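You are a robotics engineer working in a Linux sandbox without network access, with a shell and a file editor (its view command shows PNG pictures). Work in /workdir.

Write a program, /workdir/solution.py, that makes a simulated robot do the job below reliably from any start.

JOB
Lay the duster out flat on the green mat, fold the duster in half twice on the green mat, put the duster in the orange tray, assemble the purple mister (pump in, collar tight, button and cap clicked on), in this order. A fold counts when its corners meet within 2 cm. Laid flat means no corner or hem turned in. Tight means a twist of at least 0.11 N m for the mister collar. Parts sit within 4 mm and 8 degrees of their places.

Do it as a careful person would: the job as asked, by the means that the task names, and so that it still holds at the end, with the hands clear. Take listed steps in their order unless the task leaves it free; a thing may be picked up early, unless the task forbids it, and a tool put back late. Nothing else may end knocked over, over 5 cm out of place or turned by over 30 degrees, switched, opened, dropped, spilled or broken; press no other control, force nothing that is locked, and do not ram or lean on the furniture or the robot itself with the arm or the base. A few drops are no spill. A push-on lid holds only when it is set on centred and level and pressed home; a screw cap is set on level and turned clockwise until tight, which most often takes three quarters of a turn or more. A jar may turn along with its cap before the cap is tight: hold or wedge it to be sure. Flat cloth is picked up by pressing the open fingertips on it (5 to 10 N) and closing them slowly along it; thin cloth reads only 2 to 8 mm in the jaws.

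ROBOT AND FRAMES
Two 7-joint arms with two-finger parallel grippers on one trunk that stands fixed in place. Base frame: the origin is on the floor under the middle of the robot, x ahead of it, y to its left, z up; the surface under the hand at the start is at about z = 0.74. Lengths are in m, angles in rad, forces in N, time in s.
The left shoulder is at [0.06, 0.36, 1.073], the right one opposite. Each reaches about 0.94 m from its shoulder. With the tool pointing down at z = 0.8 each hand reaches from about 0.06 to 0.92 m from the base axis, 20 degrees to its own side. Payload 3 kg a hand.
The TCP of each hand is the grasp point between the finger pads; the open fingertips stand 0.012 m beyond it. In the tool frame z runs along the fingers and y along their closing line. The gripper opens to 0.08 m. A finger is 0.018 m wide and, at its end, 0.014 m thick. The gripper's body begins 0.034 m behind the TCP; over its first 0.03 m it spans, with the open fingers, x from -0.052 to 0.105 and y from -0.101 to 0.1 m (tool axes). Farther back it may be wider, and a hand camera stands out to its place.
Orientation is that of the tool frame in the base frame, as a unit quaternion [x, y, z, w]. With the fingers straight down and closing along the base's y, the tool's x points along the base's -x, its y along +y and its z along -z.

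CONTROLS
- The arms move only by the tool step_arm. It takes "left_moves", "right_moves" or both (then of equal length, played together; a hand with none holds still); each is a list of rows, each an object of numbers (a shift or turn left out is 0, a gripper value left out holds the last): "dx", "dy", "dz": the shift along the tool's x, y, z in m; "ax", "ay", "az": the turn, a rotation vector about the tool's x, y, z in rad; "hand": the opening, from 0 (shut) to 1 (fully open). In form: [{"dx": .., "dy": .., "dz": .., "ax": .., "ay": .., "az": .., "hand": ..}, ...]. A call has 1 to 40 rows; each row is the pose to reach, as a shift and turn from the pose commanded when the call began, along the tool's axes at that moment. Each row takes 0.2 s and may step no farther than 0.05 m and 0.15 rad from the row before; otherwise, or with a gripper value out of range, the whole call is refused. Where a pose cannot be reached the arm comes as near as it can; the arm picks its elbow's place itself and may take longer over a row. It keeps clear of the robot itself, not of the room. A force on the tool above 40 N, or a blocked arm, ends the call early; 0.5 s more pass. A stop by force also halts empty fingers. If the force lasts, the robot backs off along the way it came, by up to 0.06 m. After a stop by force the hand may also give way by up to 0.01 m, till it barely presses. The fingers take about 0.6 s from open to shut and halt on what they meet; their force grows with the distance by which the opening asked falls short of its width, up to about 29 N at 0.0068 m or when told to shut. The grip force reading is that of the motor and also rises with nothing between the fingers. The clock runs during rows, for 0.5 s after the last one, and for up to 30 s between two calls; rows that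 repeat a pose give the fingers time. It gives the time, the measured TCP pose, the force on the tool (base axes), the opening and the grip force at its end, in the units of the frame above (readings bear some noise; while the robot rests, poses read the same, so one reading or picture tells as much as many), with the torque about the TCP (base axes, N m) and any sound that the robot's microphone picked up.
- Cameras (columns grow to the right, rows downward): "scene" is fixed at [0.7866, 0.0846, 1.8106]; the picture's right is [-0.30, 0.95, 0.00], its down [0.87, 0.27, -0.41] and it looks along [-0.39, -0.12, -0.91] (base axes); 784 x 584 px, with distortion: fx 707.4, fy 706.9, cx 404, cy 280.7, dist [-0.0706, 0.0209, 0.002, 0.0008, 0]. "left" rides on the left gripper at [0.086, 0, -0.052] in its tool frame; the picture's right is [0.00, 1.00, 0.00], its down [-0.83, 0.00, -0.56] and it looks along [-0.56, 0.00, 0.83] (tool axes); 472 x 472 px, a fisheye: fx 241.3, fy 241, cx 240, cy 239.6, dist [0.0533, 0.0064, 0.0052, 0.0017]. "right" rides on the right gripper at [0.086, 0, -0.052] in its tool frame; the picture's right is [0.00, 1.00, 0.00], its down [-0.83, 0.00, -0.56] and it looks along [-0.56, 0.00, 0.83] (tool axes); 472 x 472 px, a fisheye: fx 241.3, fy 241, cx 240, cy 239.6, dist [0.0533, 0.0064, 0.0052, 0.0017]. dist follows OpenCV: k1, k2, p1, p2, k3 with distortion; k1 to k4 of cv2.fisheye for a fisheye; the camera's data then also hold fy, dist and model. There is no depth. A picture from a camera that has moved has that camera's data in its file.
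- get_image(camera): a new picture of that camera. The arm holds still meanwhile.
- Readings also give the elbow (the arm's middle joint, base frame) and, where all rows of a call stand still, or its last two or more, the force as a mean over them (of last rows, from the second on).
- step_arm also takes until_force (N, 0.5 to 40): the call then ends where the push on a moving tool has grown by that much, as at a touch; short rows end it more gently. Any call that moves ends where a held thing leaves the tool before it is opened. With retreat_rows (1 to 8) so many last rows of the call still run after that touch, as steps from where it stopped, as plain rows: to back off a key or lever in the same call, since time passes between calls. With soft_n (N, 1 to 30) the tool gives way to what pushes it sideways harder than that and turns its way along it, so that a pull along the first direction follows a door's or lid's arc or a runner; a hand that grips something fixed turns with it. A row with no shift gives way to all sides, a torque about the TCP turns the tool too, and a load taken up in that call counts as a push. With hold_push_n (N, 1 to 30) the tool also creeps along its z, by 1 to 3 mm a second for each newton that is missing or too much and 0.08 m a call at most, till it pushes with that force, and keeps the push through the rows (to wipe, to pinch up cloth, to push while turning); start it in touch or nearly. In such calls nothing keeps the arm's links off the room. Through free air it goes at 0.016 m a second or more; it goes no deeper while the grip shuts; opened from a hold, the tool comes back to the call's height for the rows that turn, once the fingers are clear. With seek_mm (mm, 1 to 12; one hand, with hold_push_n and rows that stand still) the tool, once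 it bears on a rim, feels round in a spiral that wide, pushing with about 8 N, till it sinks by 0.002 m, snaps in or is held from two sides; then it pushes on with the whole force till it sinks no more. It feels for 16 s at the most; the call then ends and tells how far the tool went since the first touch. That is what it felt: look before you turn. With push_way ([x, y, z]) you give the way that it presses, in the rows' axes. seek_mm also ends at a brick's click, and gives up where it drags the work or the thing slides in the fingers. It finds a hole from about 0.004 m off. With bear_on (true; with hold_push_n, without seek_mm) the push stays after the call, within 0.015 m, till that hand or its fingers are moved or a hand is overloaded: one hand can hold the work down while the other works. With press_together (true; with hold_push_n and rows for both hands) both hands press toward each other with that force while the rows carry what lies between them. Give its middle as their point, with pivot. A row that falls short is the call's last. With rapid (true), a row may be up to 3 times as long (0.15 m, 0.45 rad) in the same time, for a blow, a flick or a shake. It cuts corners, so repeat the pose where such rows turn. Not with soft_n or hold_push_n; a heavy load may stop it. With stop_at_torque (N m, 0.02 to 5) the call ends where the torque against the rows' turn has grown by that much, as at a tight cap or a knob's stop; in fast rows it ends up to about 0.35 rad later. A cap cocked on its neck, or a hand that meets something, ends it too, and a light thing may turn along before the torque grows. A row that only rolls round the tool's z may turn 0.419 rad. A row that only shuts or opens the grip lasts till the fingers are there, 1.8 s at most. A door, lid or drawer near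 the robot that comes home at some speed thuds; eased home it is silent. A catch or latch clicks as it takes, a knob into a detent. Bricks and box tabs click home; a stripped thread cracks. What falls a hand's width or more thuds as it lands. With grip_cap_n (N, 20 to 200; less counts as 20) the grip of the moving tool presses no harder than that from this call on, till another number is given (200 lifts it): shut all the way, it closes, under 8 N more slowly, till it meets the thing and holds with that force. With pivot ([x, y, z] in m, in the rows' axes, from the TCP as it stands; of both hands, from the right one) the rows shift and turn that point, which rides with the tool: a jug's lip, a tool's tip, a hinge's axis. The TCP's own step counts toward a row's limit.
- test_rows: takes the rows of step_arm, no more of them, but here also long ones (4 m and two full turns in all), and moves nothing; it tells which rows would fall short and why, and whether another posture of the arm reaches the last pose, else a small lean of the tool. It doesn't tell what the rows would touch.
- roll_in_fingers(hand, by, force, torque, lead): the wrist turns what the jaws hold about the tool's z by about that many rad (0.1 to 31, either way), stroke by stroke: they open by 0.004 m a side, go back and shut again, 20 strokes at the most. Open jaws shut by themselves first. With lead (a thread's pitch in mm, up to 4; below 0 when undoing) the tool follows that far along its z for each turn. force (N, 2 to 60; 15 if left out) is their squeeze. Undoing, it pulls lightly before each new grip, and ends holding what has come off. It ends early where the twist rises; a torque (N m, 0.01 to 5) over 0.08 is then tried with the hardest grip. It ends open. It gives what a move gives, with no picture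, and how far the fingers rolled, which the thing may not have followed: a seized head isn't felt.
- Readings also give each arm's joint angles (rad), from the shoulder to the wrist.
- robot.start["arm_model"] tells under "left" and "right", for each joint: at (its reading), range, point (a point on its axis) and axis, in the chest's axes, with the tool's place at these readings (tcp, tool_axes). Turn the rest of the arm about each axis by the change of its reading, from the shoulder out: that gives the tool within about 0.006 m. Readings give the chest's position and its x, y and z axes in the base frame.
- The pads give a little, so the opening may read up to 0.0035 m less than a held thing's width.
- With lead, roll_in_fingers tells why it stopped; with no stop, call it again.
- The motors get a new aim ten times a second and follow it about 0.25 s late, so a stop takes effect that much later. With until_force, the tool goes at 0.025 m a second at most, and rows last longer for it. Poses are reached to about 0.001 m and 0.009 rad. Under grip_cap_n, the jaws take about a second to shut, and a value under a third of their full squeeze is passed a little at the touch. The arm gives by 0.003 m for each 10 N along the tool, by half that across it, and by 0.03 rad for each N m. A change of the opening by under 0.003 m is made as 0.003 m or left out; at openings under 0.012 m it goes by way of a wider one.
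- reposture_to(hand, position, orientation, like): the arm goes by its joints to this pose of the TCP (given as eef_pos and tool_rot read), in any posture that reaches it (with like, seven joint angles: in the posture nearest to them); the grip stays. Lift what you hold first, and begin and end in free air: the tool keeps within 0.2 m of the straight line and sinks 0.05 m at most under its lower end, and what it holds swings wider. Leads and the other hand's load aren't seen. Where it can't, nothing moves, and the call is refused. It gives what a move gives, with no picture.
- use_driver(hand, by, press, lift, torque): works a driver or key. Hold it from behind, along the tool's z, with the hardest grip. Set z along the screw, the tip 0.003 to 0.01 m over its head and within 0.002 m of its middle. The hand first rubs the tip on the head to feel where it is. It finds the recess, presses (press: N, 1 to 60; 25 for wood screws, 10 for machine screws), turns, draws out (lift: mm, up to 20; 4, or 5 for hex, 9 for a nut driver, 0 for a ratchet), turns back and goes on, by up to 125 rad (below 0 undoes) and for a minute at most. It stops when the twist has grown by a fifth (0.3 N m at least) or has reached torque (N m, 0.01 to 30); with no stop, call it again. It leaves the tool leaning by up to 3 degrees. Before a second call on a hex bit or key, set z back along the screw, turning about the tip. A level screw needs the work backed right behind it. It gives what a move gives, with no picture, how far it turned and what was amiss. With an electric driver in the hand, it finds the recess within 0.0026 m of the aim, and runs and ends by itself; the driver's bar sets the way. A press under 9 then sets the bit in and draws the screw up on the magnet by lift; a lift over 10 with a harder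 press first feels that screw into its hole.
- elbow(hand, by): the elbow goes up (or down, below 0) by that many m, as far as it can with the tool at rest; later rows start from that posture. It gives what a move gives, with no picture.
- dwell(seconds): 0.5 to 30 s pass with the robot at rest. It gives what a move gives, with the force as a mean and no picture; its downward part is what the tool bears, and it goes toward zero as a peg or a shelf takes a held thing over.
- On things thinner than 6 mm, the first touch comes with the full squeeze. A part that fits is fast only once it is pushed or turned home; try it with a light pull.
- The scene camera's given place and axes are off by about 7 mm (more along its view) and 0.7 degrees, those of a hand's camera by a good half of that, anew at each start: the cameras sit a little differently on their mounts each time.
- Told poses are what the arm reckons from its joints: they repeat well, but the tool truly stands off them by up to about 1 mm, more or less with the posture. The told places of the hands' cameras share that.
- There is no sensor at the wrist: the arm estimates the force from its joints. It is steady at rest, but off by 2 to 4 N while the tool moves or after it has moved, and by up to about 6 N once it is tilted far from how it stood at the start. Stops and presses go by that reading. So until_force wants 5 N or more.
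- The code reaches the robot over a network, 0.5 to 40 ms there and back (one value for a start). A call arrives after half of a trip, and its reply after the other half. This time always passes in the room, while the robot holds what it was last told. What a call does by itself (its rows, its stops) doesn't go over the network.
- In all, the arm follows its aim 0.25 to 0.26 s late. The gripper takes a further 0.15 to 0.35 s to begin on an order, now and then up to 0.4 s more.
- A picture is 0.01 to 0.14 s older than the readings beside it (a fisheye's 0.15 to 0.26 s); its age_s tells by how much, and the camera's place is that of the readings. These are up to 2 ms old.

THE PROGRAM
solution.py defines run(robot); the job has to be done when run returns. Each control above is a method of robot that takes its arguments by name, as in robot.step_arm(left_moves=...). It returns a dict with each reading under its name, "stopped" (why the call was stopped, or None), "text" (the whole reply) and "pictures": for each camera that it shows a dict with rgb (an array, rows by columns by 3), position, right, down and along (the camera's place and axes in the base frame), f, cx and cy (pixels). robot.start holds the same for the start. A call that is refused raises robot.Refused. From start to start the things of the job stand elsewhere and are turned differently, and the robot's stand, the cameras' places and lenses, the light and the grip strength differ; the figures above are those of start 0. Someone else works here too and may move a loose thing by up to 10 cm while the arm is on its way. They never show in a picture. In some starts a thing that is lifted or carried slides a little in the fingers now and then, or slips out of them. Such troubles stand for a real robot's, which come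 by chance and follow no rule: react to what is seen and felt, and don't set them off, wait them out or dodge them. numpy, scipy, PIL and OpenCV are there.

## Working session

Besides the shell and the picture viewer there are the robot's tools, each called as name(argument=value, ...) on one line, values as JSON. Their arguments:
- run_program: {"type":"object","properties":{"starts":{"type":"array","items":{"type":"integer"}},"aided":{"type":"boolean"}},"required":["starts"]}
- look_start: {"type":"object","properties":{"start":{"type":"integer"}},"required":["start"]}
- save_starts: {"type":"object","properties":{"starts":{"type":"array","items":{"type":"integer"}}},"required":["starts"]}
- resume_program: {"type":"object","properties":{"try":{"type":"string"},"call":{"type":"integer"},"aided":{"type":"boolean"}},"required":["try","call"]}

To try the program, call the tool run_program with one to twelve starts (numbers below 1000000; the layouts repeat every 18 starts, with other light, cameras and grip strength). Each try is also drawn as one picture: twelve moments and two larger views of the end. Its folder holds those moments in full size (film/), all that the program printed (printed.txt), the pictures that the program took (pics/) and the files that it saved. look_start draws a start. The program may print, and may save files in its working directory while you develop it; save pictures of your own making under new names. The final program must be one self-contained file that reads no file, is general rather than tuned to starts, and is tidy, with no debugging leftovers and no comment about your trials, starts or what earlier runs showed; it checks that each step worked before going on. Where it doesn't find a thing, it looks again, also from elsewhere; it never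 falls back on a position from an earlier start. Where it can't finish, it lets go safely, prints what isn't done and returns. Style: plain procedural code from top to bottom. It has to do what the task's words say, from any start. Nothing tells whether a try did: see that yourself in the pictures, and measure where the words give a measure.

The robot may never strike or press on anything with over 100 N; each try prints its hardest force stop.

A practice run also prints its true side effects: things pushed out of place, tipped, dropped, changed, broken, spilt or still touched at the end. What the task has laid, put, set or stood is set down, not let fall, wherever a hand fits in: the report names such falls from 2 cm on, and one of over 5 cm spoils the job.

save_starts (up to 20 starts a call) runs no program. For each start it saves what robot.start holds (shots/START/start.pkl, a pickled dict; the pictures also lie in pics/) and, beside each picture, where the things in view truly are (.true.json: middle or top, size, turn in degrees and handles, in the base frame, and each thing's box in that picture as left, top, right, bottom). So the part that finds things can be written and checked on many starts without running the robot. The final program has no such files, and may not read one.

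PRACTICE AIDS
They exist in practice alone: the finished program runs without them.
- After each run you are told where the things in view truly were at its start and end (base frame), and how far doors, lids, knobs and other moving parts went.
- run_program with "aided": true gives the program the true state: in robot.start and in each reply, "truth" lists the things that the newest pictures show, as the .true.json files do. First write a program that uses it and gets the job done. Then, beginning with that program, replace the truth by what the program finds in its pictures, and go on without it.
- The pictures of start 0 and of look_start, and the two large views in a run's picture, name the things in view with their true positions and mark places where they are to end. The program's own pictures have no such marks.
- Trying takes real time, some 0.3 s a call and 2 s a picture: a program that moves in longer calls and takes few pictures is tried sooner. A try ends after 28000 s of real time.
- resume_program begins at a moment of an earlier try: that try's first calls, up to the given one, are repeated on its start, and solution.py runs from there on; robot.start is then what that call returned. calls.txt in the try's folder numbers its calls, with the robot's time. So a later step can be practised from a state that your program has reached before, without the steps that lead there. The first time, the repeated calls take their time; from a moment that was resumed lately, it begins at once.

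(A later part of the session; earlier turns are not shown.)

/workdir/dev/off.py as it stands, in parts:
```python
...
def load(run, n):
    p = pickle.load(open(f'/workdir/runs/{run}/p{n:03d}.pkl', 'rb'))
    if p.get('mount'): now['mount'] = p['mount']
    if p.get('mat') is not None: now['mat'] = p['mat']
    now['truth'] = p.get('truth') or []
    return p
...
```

```bash
cd /workdir && cat src/30_mat.py src/40_cloth_see.py src/50_cloth_move.py dev/e10.py dev/devhead.py
```

```text
# ---------------------------------------------------------------- the mat, and the cameras' mounts
# The mat is [x, y, yaw, half its side].

MAT_TOP = TABLE + 0.003
MAT_HALF = 0.195


def rough_mat(shots):
    green = None
    for shot in shots:
        view = top_view(shot, [0.6, 0.1], 0.6, MAT_TOP, 0.004)
        red, blue, _ = tints(view["rgb"])
        mask = opened((red < -0.35) & (blue < 0.02) & (blue > red) & view["seen"], 2)
        green = mask if green is None else green | mask
    for patch in patches(green, 2000):
        box = to_world(view, cv2.boxPoints(cv2.minAreaRect(outline(patch))))
        sides = np.linalg.norm(box - np.roll(box, 1, 0), axis=1)
        if np.abs(sides - 2 * MAT_HALF).max() < 0.05:
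            return np.r_[box.mean(0), wrap(4 * bearing(box[1] - box[0])) / 4, MAT_HALF]
    return None


def mat_edge_pixels(shot, mat, mount, reach):
    """Where green gives way to the table in the picture: a list of pixels for each side of the mat."""
    found = []
    steps = np.linspace(-reach, reach, int(4 * reach) + 1)
    image = shot["rgb"].astype(np.float32)
    for side in range(4):
        out = heading(mat[2] + side * np.pi / 2)
        line = mat[:2] + mat[3] * out + np.outer(np.linspace(-0.17, 0.17, 50), [-out[1], out[0]])
        middle, beyond, beside = (project(shot, np.c_[line + by, np.full(len(line), MAT_TOP)], mount)
                                  for by in (0.0, 0.002 * out, 0.002 * np.array([-out[1], out[0]])))
        along = (beside - middle) / np.linalg.norm(beside - middle, axis=1, keepdims=True)
        across = along[:, ::-1] * [1, -1]
        across *= np.sign((across * (beyond - middle)).sum(1))[:, None]
        probes = middle[:, None] + steps[None, :, None] * across[:, None]
        colours = sum(sample(image, probes + k * along[:, None]) for k in (-1.5, 0.0, 1.5)) / 3
        inner, outer = colours[:, :3].mean(1) + 4, colours[:, -3:].mean(1) + 4
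        share = ((colours + 4 - inner[:, None]) * (outer - inner)[:, None]).sum(2) / (((outer - inner) ** 2).sum(1)[:, None] + 1)
        good = in_sight(shot, probes).all(1) & (inner[:, 0] < 0.75 * inner[:, 1]) & (outer[:, 0] > 1.5 * inner[:, 0])
        good &= (np.abs(np.log(outer[:, 0] / outer[:, 1])) < 0.2) & (np.abs(np.diff(share > 0.5, axis=1)).sum(1) == 1)
        pixels = []
        for i in np.flatnonzero(good):
            k = int(np.argmax(share[i] > 0.5))
            pixels.append(middle[i] + across[i] * np.interp(0.5, share[i, k - 1:k + 1], steps[k - 1:k + 1]) if k else middle[i])
        found.append(np.reshape(pixels, (-1, 2)))
    return found


def fit_mat_and_mounts(shots, mat):
    """The mat's edges, seen from several poses, tell where it lies and how each camera truly sits on its hand."""
    def mount_of(values, shot):
        return values[4:10] if shot["camera"] == "left" else values[10:16]

    def misses(values):
        parts = [values[4:] / np.tile([0.004] * 3 + [0.007] * 3, 2), [(values[3] - MAT_HALF) / 0.001]]
        for shot, sides in zip(shots, edges):
            for side, pixels in enumerate(sides):
                if len(pixels):
                    out = heading(values[2] + side * np.pi / 2)
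                    outside = (shot["position"][:2] - mat[:2]) @ out > MAT_HALF
                    points = on_level(shot, pixels, TABLE if outside else MAT_TOP, mount_of(values, shot))
                    sight = points - shot["position"]
                    slant = np.hypot(sight[:, :2] @ out, sight[:, 2]) / np.abs(sight[:, 2])
                    parts.append(((points[:, :2] - values[:2]) @ out - values[3]) / (0.003 * slant * np.linalg.norm(sight, axis=1)))
        return np.concatenate(parts)

    values = np.r_[mat, np.zeros(12)]
    for reach in (18, 8, 4):
        edges = [mat_edge_pixels(shot, values[:4], mount_of(values, shot), reach) for shot in shots]
        fit = least_squares(misses, values, loss="soft_l1", x_scale=0.005, max_nfev=12)
        values = fit.x
    log("mat", values[:4].round(4), "mounts", values[4:10].round(4), values[10:].round(4), "points", [sum(map(len, e)) for e in edges], "rms", np.sqrt(np.mean(fit.fun ** 2)).round(2))  #dev
    now["mat"] = values[:4]
    now["mount"] = {"left": values[4:10], "right": values[10:]}


def find_mat(start):
    shots = [dict(start["pictures"][hand], camera=hand, opening=opening(hand)) for hand in HANDS]
    for spot in ([0.55, 0.12], [0.65, 0.25], [0.5, -0.05], None):
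        mat = rough_mat(shots)
        if mat is not None or spot is None:
            break
        travel({"right": parking("right")})
        shots = [look_from("left", view_pose("left", spot, 1.2))]
    if mat is None:
        return False
    now["mat"] = mat
    shots = []
    for hand, other in (("right", "left"), ("left", "right")):
        travel({other: parking(other)})
        near = mat[:2] + ([-0.08, -0.08] if hand == "right" else [-0.03, 0.0])
        for height, yaw, pitch in ((0.99, 2.6, 0.45), (1.12, 1.4, 0.1), (0.95, 0.7, 0.6), (1.15, 0.0, 0.3)):
            shots.append(look_from(hand, view_pose(hand, near, height, -SIDE[hand] * yaw, pitch)))
    fit_mat_and_mounts(shots, mat)
    return True


# ---------------------------------------------------------------- seeing the duster

def on_mat(points, margin=0.0):
    mat = now["mat"]
    offset = np.asarray(points)[..., :2] - mat[:2]
    return np.maximum(np.abs(offset @ heading(mat[2])), np.abs(offset @ heading(mat[2] + np.pi / 2))) < mat[3] - margin


def cell_places(view):
    return to_world(view, np.stack(np.meshgrid(*map(np.arange, view["seen"].shape[::-1])), -1))


def cloth_view(shot, centre=None, z=MAT_TOP + 0.002):
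    """A top view with the duster's mask, or None where it isn't to be seen."""
    view = top_view(shot, now["mat"][:2] if centre is None else centre, 0.29, z)
    red, blue, light = tints(view["rgb"])
    mat = on_mat(cell_places(view), 0.004) & view["seen"]
    green = mat & (red < -0.35)
    bare = np.median(red[green]) if green.sum() > 500 else -0.65
    dyed = opened((red > 0.3) & (blue > -0.2) & (blue < 0.25) & view["seen"], 1)
    woven = closed(dyed, 14)
    mask = opened(np.where(mat, (red > 0.55 * bare) & (blue < 0.3) & grown(dyed, 24), woven), 2)
    found = [p for p in patches(mask, 3000) if (p & dyed).sum() > 0.35 * p.sum()]
    if not found:
        return None
    view.update(mask=ndimage.binary_fill_holes(found[0]), red=red, light=light)
    return view


def hem_ends(view):
    """Both ends of each straight run of the outline: the tip, the way back along the run, the way into the cloth."""
    rim = outline(view["mask"])
    bends = sorted(int(np.argmin(np.abs(rim - point).sum(1))) for point in cv2.approxPolyDP(rim, 5, True)[:, 0])
    rim = to_world(view, rim)
    ends = []
    for first, last in zip(bends, bends[1:] + [bends[0] + len(rim)]):
        length = np.linalg.norm(rim[last % len(rim)] - rim[first])
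        if length < 0.05:
            continue
        for end, way in ((first, 1), (last, -1)):
            run = rim[(end + way * np.arange(10, min(75, last - first - 6))) % len(rim)]
            along = np.linalg.svd(run - run.mean(0), full_matrices=False)[2][0]
            along *= np.sign(along @ (run[-1] - run[0]))
            inward = way * np.array([along[1], -along[0]]) * np.sign(cv2.contourArea(rim.astype(np.float32), True)) * -1
            near = rim[(end + np.arange(-30, 30)) % len(rim)] - run.mean(0)
            near = near[np.abs(near @ inward) < 0.007]
            past = rim[(end - way * np.arange(12, 26)) % len(rim)].mean(0) - rim[end % len(rim)]
            ends.append({"at": run.mean(0) + along * (near @ along).min(), "along": along, "inward": inward, "length": length,
                         "angle": np.arctan2(past @ inward, past @ along) % (2 * np.pi)})
    return ends


def cloth_tip(view, way):
    """The point of the outline that lies farthest this way, and the way from there into the cloth."""
    rim = to_world(view, outline(view["mask"]))
    tip = rim[np.argmax(rim @ way)]
    cloth = cell_places(view)[view["mask"]] - tip
    return tip, unit(cloth[np.linalg.norm(cloth, axis=1) < 0.045].mean(0))


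def cloth_box(view):
    """The corners of the smallest rectangle round the duster, and how far the duster falls short of each."""
    rim = to_world(view, outline(view["mask"]))
    corners = cv2.boxPoints(cv2.minAreaRect((1000 * rim).astype(np.float32))) / 1000
    return corners, np.linalg.norm(corners[:, None] - rim, axis=2).min(1)


# ---------------------------------------------------------------- handling the duster

DUSTER = 0.28                   # its side
INSET = 0.028                   # a corner is pinched this far in from its tip
PINCH_OPEN = 0.03
TOUCH = MAT_TOP + TIP + 0.002   # the TCP's height with the fingertips on one layer
CLUTTER = (0.812, 0.9)          # left and right of the mat the hands stay above these heights


def at_mat(x, y):
    mat = now["mat"]
    return mat[:2] + x * heading(mat[2]) + y * heading(mat[2] + np.pi / 2)


def overhang(q):
    """How far the low parts of the hand stand out over the mat's sides."""
    points = body_points(q)
    across = (points[:, :2] - now["mat"][:2]) @ heading(now["mat"][2] + np.pi / 2)
    return float(np.max(np.abs(across) * (points[:, 2] < np.where(across > 0, *CLUTTER)))) - now["mat"][3]


def reachable(hand, q):
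    """The pose, leaning as far as the arm needs, and raised so that the hand's body clears the mat."""
    q = leaned_to_reach(hand, q)
    return shifted(q, [0, 0, max(0.0, MAT_TOP + 0.012 - body_points(q)[:, 2].min())])


def pinch_pose(hand, xy, yaw):
    """The pose nearest to this yaw, or to its opposite, in which the hand can pinch at xy; None if there is none."""
    for off in (0.0, 0.15, -0.15, 0.3, -0.3, 0.5, -0.5, 0.75, -0.75, 1.0, -1.0, 1.3, -1.3):
        for pitch in (0.0, 0.12, -0.12, 0.25, -0.25, 0.4):
            poses = [unwound(hand, pose(xy, TOUCH, yaw + off + half_turn, pitch)) for half_turn in (0.0, np.pi)]
            for q in sorted(poses, key=lambda q: abs(q[3] - middle_yaw(hand, q))):
                if can_reach(hand, q) and overhang(q) < 0.022:
                    return q
    return None


def pinch(poses, heights, width=PINCH_OPEN):
    """Set the open fingertips on the cloth and close them, at each of these heights in turn till all hands have cloth."""
    if travel({hand: shifted(q, [0, 0, 0.06]) for hand, q in poses.items()}, widths=dict.fromkeys(poses, width)):
        return False
    for height in heights:
        empty = [hand for hand in poses if not holding([hand])]
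        if not empty:
            break
        follow({hand: [shifted(poses[hand], [0, 0, 0.014])] for hand in empty}, 0.03, 0.14)
        if any(opening(hand) < width - 0.003 for hand in empty):
            set_jaws(dict.fromkeys(empty, width))
        follow({hand: [shifted(poses[hand], [0, 0, 0.005]), shifted(poses[hand], [0, 0, height])] for hand in empty}, 0.004, 0.14)
        if set_jaws(dict.fromkeys(empty, 0.0))["stopped"]:
            set_jaws(dict.fromkeys(empty, 0.0))
        log("PINCH", height, [(hand, tool(hand)[2].round(4), opening(hand), now[hand + "_force"][2]) for hand in empty])  #dev
    return holding(poses)


def holding(hands):
    return all(0.0009 < opening(hand) < 0.02 for hand in hands)


def by_tip(end, along=0.031, inward=0.011):
    return end["at"] + along * end["along"] + inward * end["inward"]


def look_at_duster():
    return cloth_view(look_from("left", view_pose("left", now["mat"][:2], 1.14, 0.0, 0.4)))


def hanging_shape(shots, top):
    """The points under the hand at which all the pictures show the duster."""
    line = np.arange(-0.15, 0.15, 0.004)
    points = np.stack(np.meshgrid(top[0] + line, top[1] + line, top[2] - np.arange(0.1, 0.42, 0.004), indexing="ij"), -1)
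    votes, empty = 0, False
    for shot in shots:
        red, blue, _ = tints(shot["rgb"])
        woven = grown(closed(opened((red > 0.3) & (blue > -0.2) & (blue < 0.25), 1), 13), 1)
        pixels = project(shot, points)
        seen, hit = in_sight(shot, pixels), sample(woven.astype(np.uint8), pixels) > 0
        votes, empty = votes + (seen & hit), empty | (seen & ~hit)
    labels, count = ndimage.label((votes >= 2) & ~empty, np.ones((3, 3, 3)))
    sizes = np.bincount(labels.ravel())[1:]
    return points[labels == 1 + np.argmax(sizes)] if count and sizes.max() > 300 else None


def take_lowest_corner():
    """The left hand hangs the duster up and the right one takes its lowest point, which is a corner."""
    top = leaned_to_reach("left", pose(at_mat(-0.05, 0.0), 1.36, -1.2))
    move("left", shifted(tool("left"), [0, 0, 0.12]), top, step=0.06)
    shots = []
    for yaw in (0.6, 2.1, 1.35):
        swing("right", view_pose("right", top[:2], 1.13, yaw, -0.75, 0.28))
        set_jaws({"right": FULL_OPEN})
        shots.append(picture("right"))
    shape = hanging_shape(shots, top)
    if shape is None:
        return False
    lowest = shape[:, 2].min()
    grip = shape[np.abs(shape[:, 2] - lowest - 0.022) < 0.005].mean(0)
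    log("HANG", top[:3], "lowest", shape[shape[:, 2] < lowest + 0.003].mean(0), "grip", grip, truth("duster"))  #dev
    goal = pose(grip[:2], grip[2], 1.7, -1.3)
    swing("right", shifted(goal, np.r_[-0.11 * heading(1.7), -0.01]))
    creep("right", shifted(goal, np.r_[-0.02 * heading(1.7), -0.01]), goal, rest=1)
    picture("right")  #dev
    set_jaws({"right": 0.0})
    log("TAKEN", opening("left"), opening("right"), truth("duster"))  #dev
    return holding(HANDS)


def held_pair(x, y, z, span, turn=np.pi / 2):
    """The two hands' poses, side by side over the mat."""
    return {hand: reachable(hand, pose(at_mat(x, y + SIDE[hand] * span / 2), z, now["mat"][2] - SIDE[hand] * turn)) for hand in HANDS}


def move_pair(steps, *limits, **options):
    return follow({hand: [unwound(hand, step[hand]) for step in steps] for hand in HANDS}, *limits, **options)


def lay_down(start, end, y, low, span, length=DUSTER, turn=np.pi / 2):
    """Draw the hanging duster onto the mat, its lower end first."""
    high = MAT_TOP + length + 0.005
    steps = [held_pair(start + (end - start) * share, y, low + (high - low) * (1 - share ** 1.25), span, turn)
             for share in np.linspace(0.0, 1.0, 12)]
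    move_pair([held_pair(0.5 * start, y, 1.1, span, turn), held_pair(start, y, 1.07, span, turn), steps[0]], 0.05, 0.2, rest=3)
    log("READY", truth("duster"))  #dev
    return move_pair(steps[1:], 0.045, 0.14)


def let_go(hands, width=0.04):
    set_jaws(dict.fromkeys(hands, width))
    follow({hand: [leaned_to_reach(hand, shifted(tool(hand), [0, 0, 0.1]))] for hand in hands}, 0.04, 0.14)


def lift(hands, by=0.08):
    return follow({hand: [leaned_to_reach(hand, shifted(tool(hand), [0, 0, by]))] for hand in hands}, 0.04, 0.14)


LIGHT=(0.002,0.001,0.0,-0.001); FIRM=(-0.001,-0.002)
def open_out(v, attempt):
    dist=ndimage.distance_transform_edt(v['mask'])*v['cell']
    ring=cell_places(v)[np.abs(dist-0.024)<0.001]
    c=cell_places(v)[v['mask']].mean(0)
    xy=ring[np.argmax((ring-c)@heading([2.2,1.0,3.3,0.2][attempt%4]))]
    q=pinch_pose('left',xy,bearing(c-xy))
    if q is None or not pinch({'left':q},LIGHT):
        log('MISS P'); let_go(['left']); return
    if not take_lowest_corner():
        log('MISS C'); travel({'right':parking('right')})
        move('left',pose(at_mat(0,0),1.15,-1.0),pose(at_mat(-0.05,0),0.82,-1.0)); let_go(['left']); return
    span=np.clip(np.linalg.norm(tool('left')[:3]-tool('right')[:3]),0.22,0.3)
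    move_pair([held_pair(-0.02,span/2-0.11,1.15,span)],0.05,0.2)
    lay_down(0.14,-0.14,span/2-0.11,0.8,span,0.26)
    let_go(['left'])
    v=cloth_view(look_from('left',view_pose('left',at_mat(0.0,0.09),1.14,-0.3,0.4)))
    tip,inward=cloth_tip(v,heading(0))
    log('APEX',now['npic'],tip,inward,np.linalg.norm(tip-tool('right')[:2]),truth('duster'))
    q=pinch_pose('left',tip+0.032*inward,bearing(inward)+np.pi)
    ok=pinch({'left':q},LIGHT); log('D',ok,opening('left'),q)
    lift(HANDS,0.1)
    lay_down(-0.19,0.12,0.0,0.775,0.235)
    log('HELD',opening('left'),opening('right'))
    let_go(HANDS)

def near_corners(v):
    pair={h:cloth_tip(v,heading(SIDE[h]*0.75*np.pi)) for h in HANDS}
    gap=pair['left'][0]-pair['right'][0]
    ok=abs(np.linalg.norm(gap)-DUSTER)<0.035 and v['mask'].sum()*1e-6>0.7*DUSTER**2
    return pair if ok else None

def run(robot):
    begin(robot)
    find_mat(robot.start)
    passes=0
    for attempt in range(6):
        travel({'right':parking('right')})
        v=look_at_duster()
        box,short=cloth_box(v)
        log('LOOK',now['npic'],'call',now['calls'],v['mask'].sum(),np.linalg.norm(box-np.roll(box,1,0),axis=1)[:2],short,truth('duster'))
        pair=near_corners(v)
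        qs=pair and {h:pinch_pose(h,t+0.03*i,bearing(i)) for h,(t,i) in pair.items()}
        if pair and passes<2 and all(q is not None for q in qs.values()):
            passes+=1
            ok=pinch(qs,FIRM); log('PAIR',ok,opening('left'),opening('right'),qs,truth('duster'))
            lift(HANDS,0.1)
            lay_down(0.16,-0.155,0.0,0.759,DUSTER-0.042,turn=0.83)
            log('LOW',truth('duster'))
            let_go(HANDS)
        elif pair and passes==2: break
        else: open_out(v,attempt)
import time, pickle, os, sys
def log(*a):
    with open('log.txt', 'a') as f: print(*a, file=f)
def truth(name):
    d = [x for x in now.get('truth', []) if x['name'] == name]
    return d[0] if d else None
def log_call(control, arguments, reply, started):
    now['calls'] = now.get('calls', 0) + 1
    with open('moves.pkl', 'ab') as f: pickle.dump((control, arguments, {k: v for k, v in reply.items() if k.startswith(('left_', 'right_', 'time', 'stopped'))}), f)
    if control == 'get_image':
        log(f"#{now['calls']} image {arguments['camera']} -> p{now.get('npic', 0) + 1:03d}"); return
    hs = [h for h in HANDS if h + '_moves' in arguments or arguments.get('hand') == h]
    opts = {k: v for k, v in arguments.items() if not k.endswith('_moves') and k != 'rapid'}
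    n = max([len(v) for k, v in arguments.items() if k.endswith('_moves')] + [0])
    s = f"#{now['calls']} t={now['time']:.1f} ({time.time() - started:.0f}s) {control if control != 'step_arm' else ''} n{n} {opts or ''}"
    for h in hs:
        s += f" {h[0].upper()} {np.round(tool(h)[:3], 4).tolist()} {np.round(tool(h)[3:], 2).tolist()} F{now[h + '_force']} w{opening(h)} J{np.round(now[h + '_joint angles'], 1).tolist()}"
    extra = [l for l in reply['text'].split('\n') if not l.startswith(('time', 'left_', 'right_', 'chest', 'left joints', 'right joints', 'truth'))]
    log(s, ('| ' + ' '.join(extra)[:260]) if extra else '')
def keep_picture(shot):
    now['npic'] = now.get('npic', 0) + 1
    pickle.dump(dict(shot, truth=now.get('truth'), mat=now.get('mat'), mount=now.get('mount'), call=now['calls']), open(f"p{now['npic']:03d}.pkl", 'wb'))
def begin(robot):
    now.clear(); now.update({k: v for k, v in robot.start.items() if k != 'pictures'}, robot=robot)
def start_number():
    return int(os.getcwd().split('start')[-1])
def restore(run, n):
    p = pickle.load(open(f'/workdir/runs/{run}/p{n:03d}.pkl', 'rb')); now['mat'] = p['mat']; now['mount'] = p['mount']
```

```bash
cd /workdir && cat dev/off.py dev/tops.py dev/sumc.py dev/raw.py dev/lg.sh dev/build.py; ls runs; cat shots/0/*.true.json | head -150
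```

```text
"""exec this for offline work"""
import sys, glob
sys.path.insert(0, '/workdir/dev')
exec(open('/workdir/dev/devhead.py').read() + ''.join(open(f).read() for f in sorted(glob.glob('/workdir/src/*.py'))))
from mont import mont
def log(*a): print(*a)
np.set_printoptions(suppress=True, linewidth=200)
def load(run, n):
    p = pickle.load(open(f'/workdir/runs/{run}/p{n:03d}.pkl', 'rb'))
    if p.get('mount'): now['mount'] = p['mount']
    if p.get('mat') is not None: now['mat'] = p['mat']
    now['truth'] = p.get('truth') or []
    return p
def bgr(rgb, gain=1.0): return np.ascontiguousarray(np.clip(rgb[..., ::-1] * float(gain), 0, 255).astype(np.uint8))
exec(open('/workdir/dev/off.py').read())
def draw_top(p, half=0.24):
    v=cloth_view(p)
    if v is None: return np.zeros((480,480,3),np.uint8)
    im=bgr(v['rgb'],200/np.percentile(v['rgb'][v['mask']],97))
    cv2.polylines(im,[outline(v['mask']).astype(np.int32)],True,(255,255,255),1)
    if 'draw_extra' in globals(): draw_extra(im,v)
    d=truth('duster')
    im=np.ascontiguousarray(im[::-1,::-1]); n=im.shape[0]-1
    if d:
        for i,c in enumerate(d['own_corners']):
            q=tuple(int(n-x) for x in to_cells(v,c)); cv2.circle(im,q,4,(255,255,0),-1); cv2.putText(im,f'{i}:{(c[2]-0.743)*1000:.0f}',(q[0]+5,q[1]),0,0.6,(0,255,255),2)
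    k=int(290-half*1000)
    return im[k:-k,k:-k].copy()
if __name__=='__main__':
    ims=[];lab=[]
    for a in sys.argv[3:]:
        run,ns=a.split(':')
        for n in ns.split(','):
            if os.path.exists(f'/workdir/runs/{run}/p{int(n):03d}.pkl'): ims.append(draw_top(load(run,int(n)))); lab.append(f'{run[9:]}:{n}')
    cv2.imwrite('/workdir/v/a.png',mont(ims,int(sys.argv[1]),float(sys.argv[2]),1,lab))
import re,subprocess,sys
run=sys.argv[1]; a=[]; n=int(sys.argv[2])
for k in sys.argv[3:]:
    t=open(f'/workdir/runs/{run}_start{k}/log.txt').read()
    ns=re.findall(r'^(?:APEX|LOOK) (\d+)',t,re.M)[1:n+1]
    ns+=ns[-1:]*(n-len(ns))
    a.append(f'{run}_start{k}:'+','.join(ns))
    ev=[]
    for l in t.split('\n'):
        if l.startswith('PINCH'): ev.append('p'+l.split()[1][-5:].replace('0.00','')+':'+'/'.join(x[3:] for x in re.findall(r"\), (0\.\d+),",l)))
        elif l.startswith(('MISS','D ','HELD','PAIR','REFUSED','NO POS')): ev.append(l[:18].split('[')[0].split('{')[0])
        elif 'out of reach' in l: ev.append('OOR')
        elif 'stopped in' in l: ev.append('STOP')
    print(k,' '.join(ev))
subprocess.run(['python3','dev/tops.py',str(n),str(min(0.6,2.9/n))]+a)
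exec(open('/workdir/dev/off.py').read())
# raw.py cols scale flip run:n,n ...
ims=[];lab=[]
for a in sys.argv[4:]:
    run,ns=a.split(':')
    for n in ns.split(','):
        if not os.path.exists(f'/workdir/runs/{run}/p{int(n):03d}.pkl'): continue
        p=load(run,int(n)); im=bgr(p['rgb'],min(2.0,210/np.percentile(p['rgb'],97)))
        d=truth('duster')
        if d and p['camera']!='scene':
            for i,c in enumerate(d['own_corners']):
                q=project(p,np.array(c)); 
                if np.abs(q).max()<2000: cv2.circle(im,tuple(int(x) for x in q),4,[(255,255,0),(0,255,255),(255,0,0),(0,255,0)][i],-1)
        if sys.argv[3]=='1': im=np.ascontiguousarray(im[::-1,::-1])
        ims.append(im); lab.append(f'{run[9:]}:{n}')
cv2.imwrite('/workdir/v/a.png',mont(ims,int(sys.argv[1]),float(sys.argv[2]),1,lab))
#!/bin/bash
# usage: lg.sh run [pattern]  -> non-call lines of the log, truth shortened
grep -v '^#' runs/$1/log.txt | python3 -c "
import sys,re
for l in sys.stdin:
    l=re.sub(r\"\{'name': 'duster'.*?'own_corners': (\[\[.*?\]\]), 'lies_open': ([0-9.]+).*?\}\",r'\1 \2',l.rstrip())
    l=re.sub(r'(\d\.\d{3})\d+',r'\1',l); l=re.sub(r' +',' ',l).replace('array','')
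    print(l[:${3:-330}])
" | grep -E "${2:-.}"
import sys, glob, re
final = '--final' in sys.argv
extra = [a for a in sys.argv[1:] if not a.startswith('--')]
s = ''.join(open(f).read() for f in sorted(glob.glob('/workdir/src/*.py')))
if final:
    s = ''.join(l for l in s.splitlines(True) if not l.rstrip().endswith('#dev'))
else:
    s = open('/workdir/dev/devhead.py').read() + s + ''.join(open(f).read() for f in extra)
s = s.rstrip() + '\n'
compile(s, 'solution.py', 'exec')
open('/workdir/solution.py', 'w').write(s)
print('built', len(s.splitlines()), 'lines')
002_start0
003_start0
004_start0
005_start0
006_start0
007_start0
007_start18
007_start4
008_start11
008_start13
008_start15
008_start16
008_start17
008_start2
008_start4
008_start6
008_start9
009_start0
010_start0
010_start13
010_start15
010_start17
010_start4
010_start6
011_start1
011_start12
011_start8
012_start10
012_start14
012_start3
012_start7
013_start3
014_start3
015_start10
015_start14
015_start3
015_start7cat: 'shots/0/*.true.json': No such file or directory
```

View /workdir/start0/pics/000_scene.png

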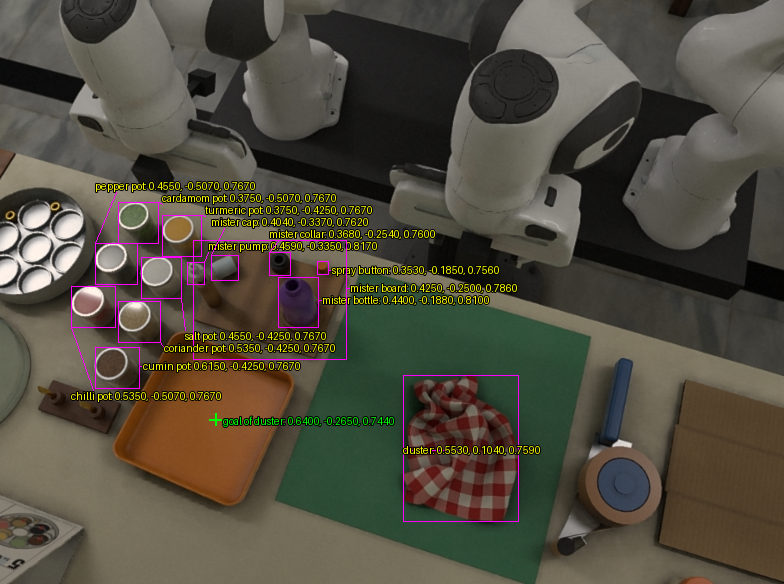

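```bash
cd /workdir && ls shots/0 shots/0/* | head -20; python3 - <<'E'
import json,glob
f=sorted(glob.glob('/workdir/shots/0/pics/*scene*.true.json'))[0]
d=json.load(open(f))
t=d if isinstance(d,list) else d.get('things',d)
for x in t:
    if any(k in x['name'] for k in ('duster','mister','button','tray','mat')): print(x)
E
python3 dev/sumc.py 015 6 3 7 10 14
```

```text
shots/0/start.pkl

shots/0:
pics
start.pkl

shots/0/pics:
000_left.json
000_left.png
000_left.true.json
000_right.json
000_right.png
000_right.true.json
000_scene.json
000_scene.png
000_scene.true.json
{'name': 'duster', 'centre': [0.553, 0.104, 0.759], 'corners': [[0.453, 0.104, 0.749], [0.495, 0.016, 0.754], [0.663, 0.053, 0.745], [0.648, 0.194, 0.752]], 'top_z': 0.8, 'own_corners': [[0.503, 0.028, 0.744], [0.453, 0.104, 0.749], [0.626, 0.138, 0.744], [0.663, 0.053, 0.745]], 'lies_open': 0.32, 'box': [403, 375, 518, 521]}
{'name': 'green mat', 'top': [0.525, 0.068, 0.743], 'size': [0.39, 0.39], 'yaw': 90.0}
{'name': 'duster tray', 'top': [0.64, -0.265, 0.744], 'size': [0.196, 0.196], 'yaw': -94.0}
{'name': 'mister pump', 'centre': [0.459, -0.335, 0.817], 'size': [0.024, 0.024, 0.138], 'yaw': -90.0, 'tilt': 2, 'foot_top_z': [0.748, 0.886], 'box': [187, 262, 204, 284]}
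{'name': 'mister collar', 'centre': [0.368, -0.254, 0.76], 'size': [0.032, 0.032, 0.025], 'yaw': -96.0, 'tilt': 0, 'foot_top_z': [0.748, 0.773], 'box': [269, 252, 290, 275]}
{'name': 'spray button', 'centre': [0.353, -0.185, 0.756], 'size': [0.016, 0.016, 0.017], 'yaw': -23.0, 'tilt': 0, 'foot_top_z': [0.748, 0.765], 'box': [317, 261, 328, 274]}
{'name': 'mister cap', 'centre': [0.404, -0.337, 0.762], 'size': [0.029, 0.029, 0.035], 'yaw': -43.0, 'tilt': 90, 'foot_top_z': [0.748, 0.777], 'box': [211, 255, 238, 280]}
{'name': 'mister bottle', 'centre': [0.44, -0.188, 0.81], 'size': [0.052, 0.052, 0.125], 'yaw': -90.0, 'tilt': 0, 'foot_top_z': [0.748, 0.873], 'box': [278, 277, 318, 327]}
{'name': 'mister board', 'centre': [0.425, -0.25, 0.786], 'size': [0.21, 0.15, 0.093], 'yaw': -90.0, 'tilt': 0, 'foot_top_z': [0.74, 0.833], 'box': [193, 240, 346, 359]}
3 p2:069 p2: p1:002 p0.0:016 D True 0.0016  HELD 0.0 0.0022 p2:035 p2:013 D True 0.0013  HELD 0.0013 0.0019 STOP p1:027/014 PAIR True 0.0027 0 p2:086 STOP MISS C p2:037 p2: p1:003 p0.0:022 D True 0.0022  HELD 0.0022 0.0019 p2:021 MISS C
7 p2:067 REFUSED left  NO POSTURE left  OOR OOR D False 0.0296  OOR HELD 0.0296 0.002 p2:026 p2: p1: p0.0:009 p1: D False 0.0  HELD 0.0 0.0023 p2:075 p2:003 p1: p0.0: p1:012 D True 0.0012  HELD 0.0014 0.002 p1:023/012 PAIR True 0.0023 0 p2:029 p2: p1:02 D True 0.002  HELD 0.002 0.002 p1:032/012 PAIR True 0.0032 0
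10 p2:021 p2: p1: p0.0: p1:025 D True 0.0025  HELD 0.0019 0.0019 p1:021/ p2:032 PAIR True 0.0021 0 p1:032/034 PAIR True 0.0032 0
14 p2:034 p2:023 D True 0.0023  HELD 0.0023 0.0021 p1:/015 p2:038 PAIR False 0.0038  p2:04 p2: p1: p0.0:002 p1:029 D True 0.0029  HELD 0.003 0.0017 p1:021/019 PAIR True 0.0021 0 p2:042 p2: p1:013 D True 0.0013  HELD 0.0 0.0021 p2:044 p2: p1: p0.0: p1: D False 0.0  HELD 0.0 0.0019
```

View /workdir/v/a.png

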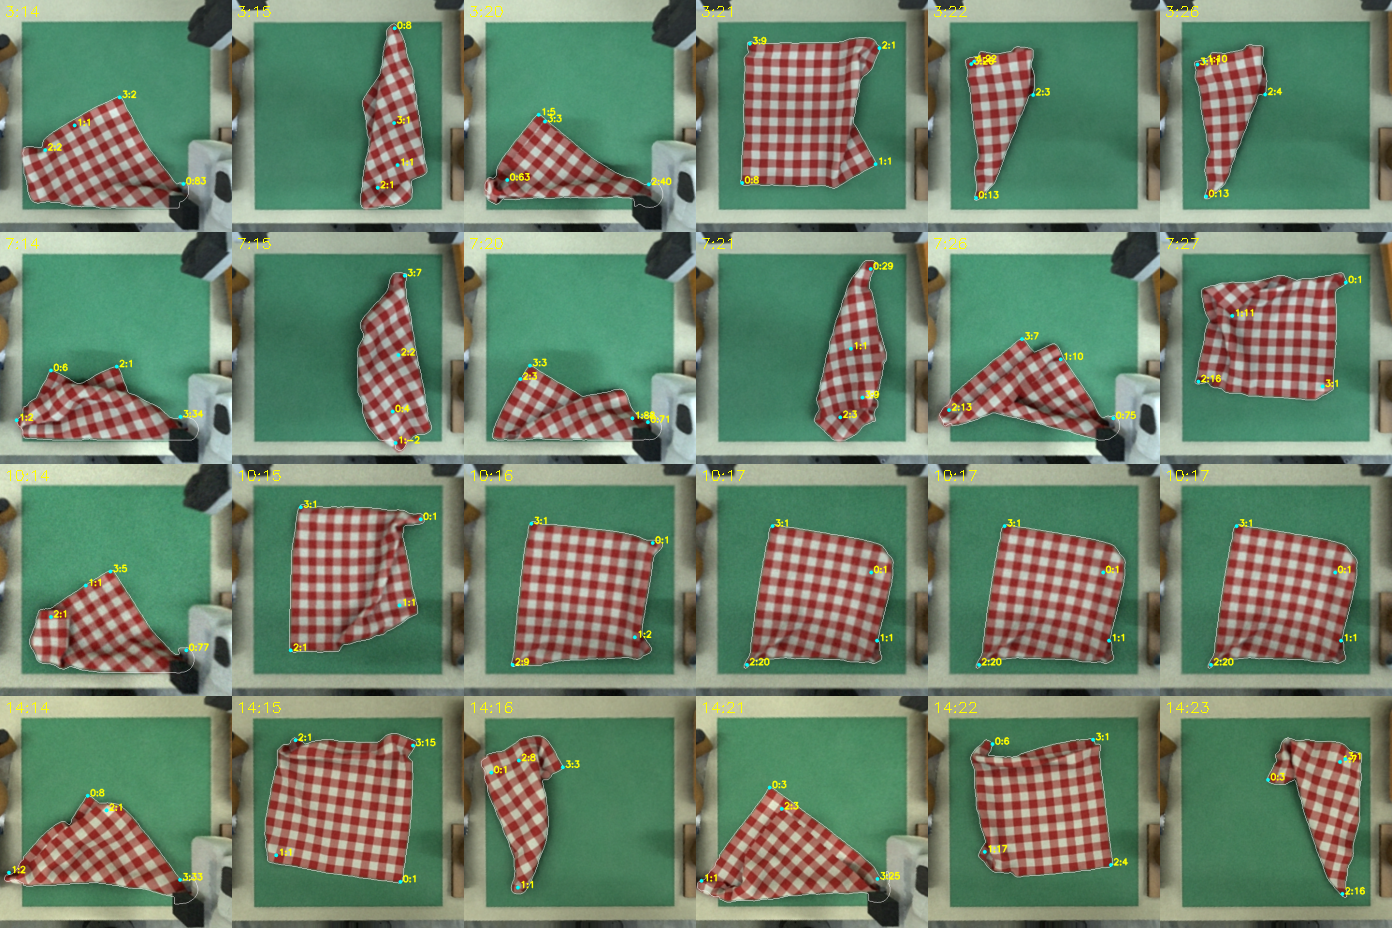

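```bash
cd /workdir && python3 dev/tops.py 3 1.0 015_start10:15,16,17 015_start14:15,22 015_start3:21; dev/lg.sh 015_start10 'LOOK|LOW|READY|PAIR' 300; grep -c . runs/015_start10/calls.txt; tail -3 runs/015_start10/calls.txt; grep -n "^#.*t=" runs/015_start10/log.txt | awk '{print $1,$2,$3}' | sed -n '1~6p' | tr '\n' ' '
```

```text
LOOK 9 call 37 23567 [0.199 0.167] [0.045 0.031 0.019 0.051] [[0.618, 0.105, 0.744], [0.552, 0.165, 0.764], [0.706, 0.226, 0.744], [0.696, 0.092, 0.744]] 0.24
READY [[0.755, 0.019, 1.021], [0.767, 0.229, 0.833], [0.787, 0.306, 0.916], [0.777, 0.177, 0.822]] 0.17
READY [[0.445, 0.022, 1.054], [0.445, 0.026, 0.802], [0.45, 0.254, 0.746], [0.442, 0.265, 1.036]] 0.14
LOOK 15 call 94 68988 [0.271 0.306] [0.078 0.010 0.013 0.006] [[0.751, 0.016, 0.744], [0.573, 0.06, 0.744], [0.48, 0.285, 0.744], [0.776, 0.264, 0.744]] 0.73
PAIR True 0.002 0.003 {'left': ([ 0.499, 0.265, 0.757 , -0.775, 0. ,
READY [[0.784, 0.012, 0.801], [0.787, 0.069, 0.98], [0.766, 0.304, 1.023], [0.792, 0.243, 0.756]] 0.16
LOW [[0.702, 0.016, 0.744], [0.507, 0.054, 0.744], [0.45, 0.305, 0.755], [0.742, 0.267, 0.744]] 0.76
LOOK 16 call 116 73805 [0.286 0.303] [0.050 0.014 0.008 0.001] [[0.702, 0.016, 0.744], [0.507, 0.053, 0.745], [0.45, 0.306, 0.752], [0.742, 0.267, 0.744]] 0.77
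PAIR True 0.003 0.003 {'left': ([ 0.467, 0.286, 0.757 , -0.832, 0. ,
READY [[0.794, 0.048, 0.822], [0.794, 0.04, 0.976], [0.769, 0.306, 1.032], [0.818, 0.231, 0.767]] 0.15
LOW [[0.641, 0.044, 0.744], [0.499, 0.032, 0.744], [0.454, 0.304, 0.763], [0.737, 0.248, 0.744]] 0.71
LOOK 17 call 134 69820 [0.278 0.303] [0.055 0.031 0.009 0.001] [[0.641, 0.044, 0.744], [0.5, 0.032, 0.744], [0.45, 0.301, 0.763], [0.737, 0.248, 0.744]] 0.73
134
132 201.8 s reposture_to
133 203.2 s step_arm
134 203.3 s get_image
1:#1 t=2.8 (2s) 8:#8 t=11.3 (1s) 17:#17 t=20.6 (3s) 24:#24 t=28.4 (1s) 34:#33 t=36.4 (2s) 42:#40 t=44.1 (2s) 50:#47 t=55.9 (12s) 60:#56 t=66.1 (8s) 68:#62 t=77.9 (3s) 76:#69 t=88.2 (4s) 84:#75 t=94.5 (1s) 91:#81 t=102.6 (5s) 101:#87 t=118.7 (2s) 107:#93 t=129.0 (1s) 115:#100 t=139.6 (4s) 126:#106 t=153.0 (11s) 134:#112 t=162.6 (1s) 142:#119 t=175.4 (2s) 153:#125 t=190.7 (9s) 160:#131 t=198.7 (2s) 
```

View /workdir/v/a.png

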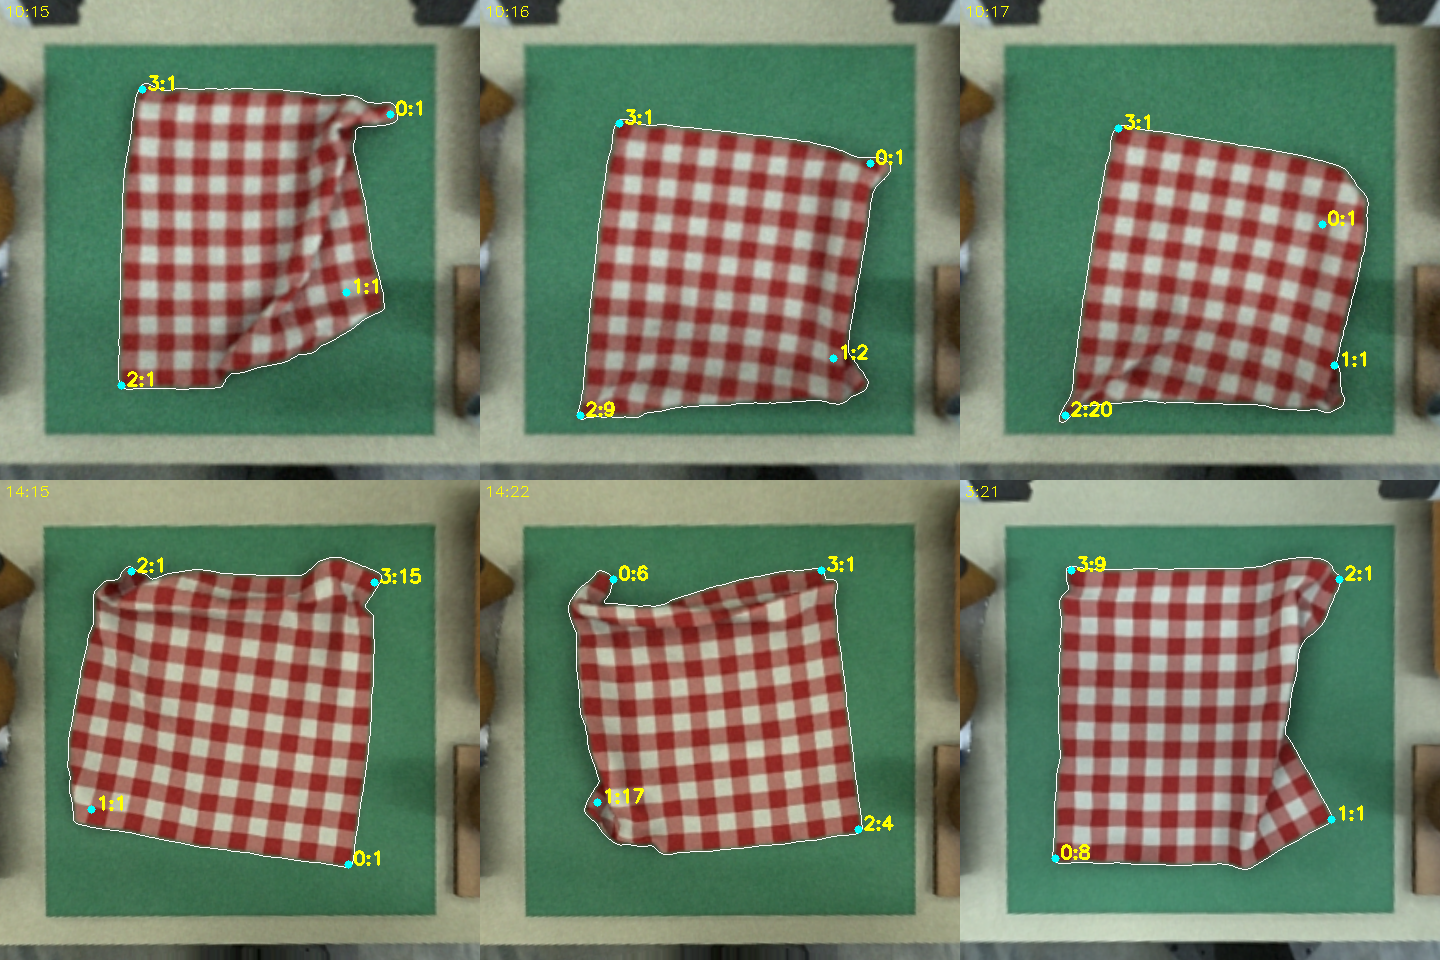

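```bash
cd /workdir && cat dev/e11.py; for k in 3 7 10 14; do grep PINCH runs/015_start$k/log.txt | sed 's/np.float64//g' | tr '\n' ';' | cut -c1-1500; echo; done; grep -B4 -A1 "PAIR" runs/015_start10/log.txt | cut -c1-330 | head -24
```

```text
def test_pinch(tag, xy, yaw, width, force):
    q=pinch_pose('left',xy,yaw)
    move('left',shifted(q,[0,0,0.05]),width=width,rest=2)
    c0=np.array(truth('duster')['own_corners'])
    press_on({'left':q},force)
    z0,f0,t0=tool('left')[2],now['left_force'][2],now['time']
    set_jaws({'left':0.0})
    w,z1,f1,t1=opening('left'),tool('left')[2],now['left_force'][2],now['time']
    c1=np.array(truth('duster')['own_corners'])
    creep('left',shifted(q,[0,0,0.09]),rest=1)
    d=truth('duster')
    log('TEST',tag,width,force,'| z',round(z0,4),f0,'->',round(z1,4),f1,'dt',round(t1-t0,1),'w',w,opening('left'),'closed',((c1-c0)[[0,2]]*1000).round().tolist(),'lifted',((np.array(d['own_corners'])-c0)[[0,2]]*1000).round().tolist())
    picture('right')
    creep('left',shifted(q,[0,0,0.001]))
    set_jaws({'left':width+0.005})
    move('left',shifted(q,[0,0,0.05]))

def run(robot):
    begin(robot); restore('012_start3',20)
    let_go(['right']); 
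    travel({'right':view_pose('right',[0.53,0.17],0.93,1.7,-0.55,0.27)},widths={'right':0.08})
    travel({'left':pose([0.5,0.18],0.85,0)})
    for width,force in ((0.03,3),(0.03,6),(0.045,6),(0.045,10)):
        c=np.array(truth('duster')['own_corners'])[:,:2]
        inward=unit((c[1]+c[3])/2-c[0])
        test_pinch('double',c[0]+0.04*inward,bearing(inward),width,force)
    look_at_duster()
PINCH 0.002 [('left', (0.7604), 0.0069, 3.0)];PINCH 0.002 [('left', (0.7588), 0.0, -1.2)];PINCH 0.001 [('left', (0.7583), 0.0002, 0.6)];PINCH 0.0 [('left', (0.7576), 0.0016, 1.7)];PINCH 0.002 [('left', (0.76), 0.0035, 1.5)];PINCH 0.002 [('left', (0.7594), 0.0013, -0.5)];PINCH -0.001 [('left', (0.7575), 0.0027, 0.4), ('right', (0.7569), 0.0014, 0.5)];PINCH 0.002 [('left', (0.763), 0.0086, 7.7)];PINCH 0.002 [('left', (0.7605), 0.0037, 3.9)];PINCH 0.002 [('left', (0.7595), 0.0, -1.1)];PINCH 0.001 [('left', (0.7586), 0.0003, 1.1)];PINCH 0.0 [('left', (0.7585), 0.0022, -0.6)];PINCH 0.002 [('left', (0.7602), 0.0021, 3.9)];

PINCH 0.002 [('left', (0.7611), 0.0067, 6.7)];PINCH 0.002 [('left', (0.7599), 0.0026, 4.2)];PINCH 0.002 [('left', (0.7592), 0.0, 2.9)];PINCH 0.001 [('left', (0.7586), 0.0, 2.2)];PINCH 0.0 [('left', (0.7577), 0.0009, 5.9)];PINCH -0.001 [('left', (0.7574), 0.0, 4.4)];PINCH 0.002 [('left', (0.7599), 0.0075, 4.8)];PINCH 0.002 [('left', (0.759), 0.0003, 3.4)];PINCH 0.001 [('left', (0.7582), 0.0, 5.4)];PINCH 0.0 [('left', (0.7582), 0.0, 4.9)];PINCH -0.001 [('left', (0.758), 0.0012, 5.0)];PINCH -0.001 [('left', (0.7578), 0.0023, 9.2), ('right', (0.7572), 0.0012, 6.5)];PINCH 0.002 [('left', (0.7601), 0.0029, 5.5)];PINCH 0.002 [('left', (0.7589), 0.0, 1.1)];PINCH 0.001 [('left', (0.758), 0.002, 4.8)];PINCH -0.001 [('left', (0.7568), 0.0032, 9.1), ('right', (0.7581), 0.0012, 3.7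)];

PINCH 0.002 [('left', (0.7596), 0.0021, 3.1)];PINCH 0.002 [('left', (0.7586), 0.0, -0.6)];PINCH 0.001 [('left', (0.7581), 0.0, 0.6)];PINCH 0.0 [('left', (0.7575), 0.0, 3.4)];PINCH -0.001 [('left', (0.7574), 0.0025, 3.5)];PINCH -0.001 [('left', (0.7575), 0.0021, 3.6), ('right', (0.7578), 0.0, 6.8)];PINCH -0.002 [('right', (0.7576), 0.0032, 5.4)];PINCH -0.001 [('left', (0.7572), 0.0032, 3.0), ('right', (0.7585), 0.0034, 5.9)];

PINCH 0.002 [('left', (0.7594), 0.0034, 5.4)];PINCH 0.002 [('left', (0.7594), 0.0023, 1.5)];PINCH -0.001 [('left', (0.7594), 0.0, 10.0), ('right', (0.7573), 0.0015, 2.1)];PINCH -0.002 [('left', (0.7593), 0.0038, 8.9)];PINCH 0.002 [('left', (0.7598), 0.004, 4.4)];PINCH 0.002 [('left', (0.7586), 0.0, 0.1)];PINCH 0.001 [('left', (0.7579), 0.0, 1.6)];PINCH 0.0 [('left', (0.7577), 0.0002, 1.9)];PINCH -0.001 [('left', (0.757), 0.0029, 4.3)];PINCH -0.001 [('left', (0.7577), 0.0021, 4.9), ('right', (0.7572), 0.0019, 3.3)];PINCH 0.002 [('left', (0.7595), 0.0042, 4.7)];PINCH 0.002 [('left', (0.7593), 0.0, 1.2)];PINCH 0.001 [('left', (0.7585), 0.0013, 3.6)];PINCH 0.002 [('left', (0.7602), 0.0044, 2.8)];PINCH 0.002 [('left', (0.7594), 0.0, 1.3)];PINCH 0.001 [('left', (0.7582), 0.0, 1.7)];PINCH 0.0 [('left', (0.7576), 0.0, 2.5)];PINCH -0.001 [('left', (0.7574), 0.0, 4.3)];

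#102 t=141.4 (4s)  n1  R [0.5688, 0.0507, 0.7697] [1.07, -0.1, 0.06] F[2.1, 0.1, 0.8] w0.03 J[0.7, 0.8, 0.0, 1.7, -0.1, 0.8, -0.3] 
#103 t=142.8 (4s)  n4  R [0.5696, 0.0524, 0.7576] [1.07, -0.1, 0.06] F[-1.1, -3.1, 8.5] w0.0301 J[0.7, 0.8, 0.0, 1.6, -0.1, 0.8, -0.3] 
#104 t=148.3 (20s)  n1  R [0.5692, 0.0532, 0.7576] [1.06, -0.1, 0.06] F[0.2, 1.0, 5.4] w0.0032 J[0.7, 0.8, 0.0, 1.6, -0.1, 0.8, -0.3] 
PINCH -0.002 [('right', np.float64(0.7576), 0.0032, 5.4)]
PAIR True 0.0021 0.0032 {'left': array([ 0.49996624,  0.26544728,  0.757     , -0.77578263,  0.        ,
        0.        ]), 'right': array([ 0.56909345,  0.05169461,  0.757     ,  1.06468453, -0.10495632,
--
#120 t=176.3 (1s)  n2  L [0.4676, 0.286, 0.7707] [-0.83, 0.0, -0.0] F[0.2, -0.3, 1.0] w0.0298 J[0.2, 0.3, -0.0, 2.6, -0.0, 0.2, -0.6] R [0.4878, 0.0499, 0.7709] [1.09, -0.11, 0.05] F[0.8, -1.0, 3.1] w0.0298 J[0.8, 0.7, 0.0, 1.9, -0.1, 0.7, -0.3] 
#121 t=178.0 (5s)  n5  L [0.4674, 0.2866, 0.7573] [-0.83, 0.0, -0.0] F[-0.6, -1.1, 2.1] w0.0298 J[0.2, 0.4, -0.0, 2.6, -0.0, 0.1, -0.6] R [0.4894, 0.0502, 0.7585] [1.09, -0.1, 0.05] F[0.9, -0.8, 6.3] w0.0298 J[0.8, 0.7, 0.0, 1.9, -0.1, 0.6, -0.3] 
#122 t=183.5 (16s)  n1  L [0.4676, 0.2864, 0.7572] [-0.84, -0.0, -0.01] F[-1.1, -3.8, 3.0] w0.0032 J[0.2, 0.4, 0.0, 2.6, -0.0, 0.1, -0.7] R [0.4893, 0.0504, 0.7585] [1.09, -0.1, 0.06] F[-0.2, -1.8, 5.9] w0.0034 J[0.8, 0.7, 0.0, 1.9, -0.1, 0.6, -0.3] 
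PINCH -0.001 [('left', np.float64(0.7572), 0.0032, 3.0), ('right', np.float64(0.7585), 0.0034, 5.9)]
PAIR True 0.0032 0.0034 {'left': array([ 0.46775025,  0.28627554,  0.757     , -0.83207919,  0.        ,
        0.        ]), 'right': array([ 0.48855299,  0.04998698,  0.757     ,  1.0851671 , -0.10612577,
```

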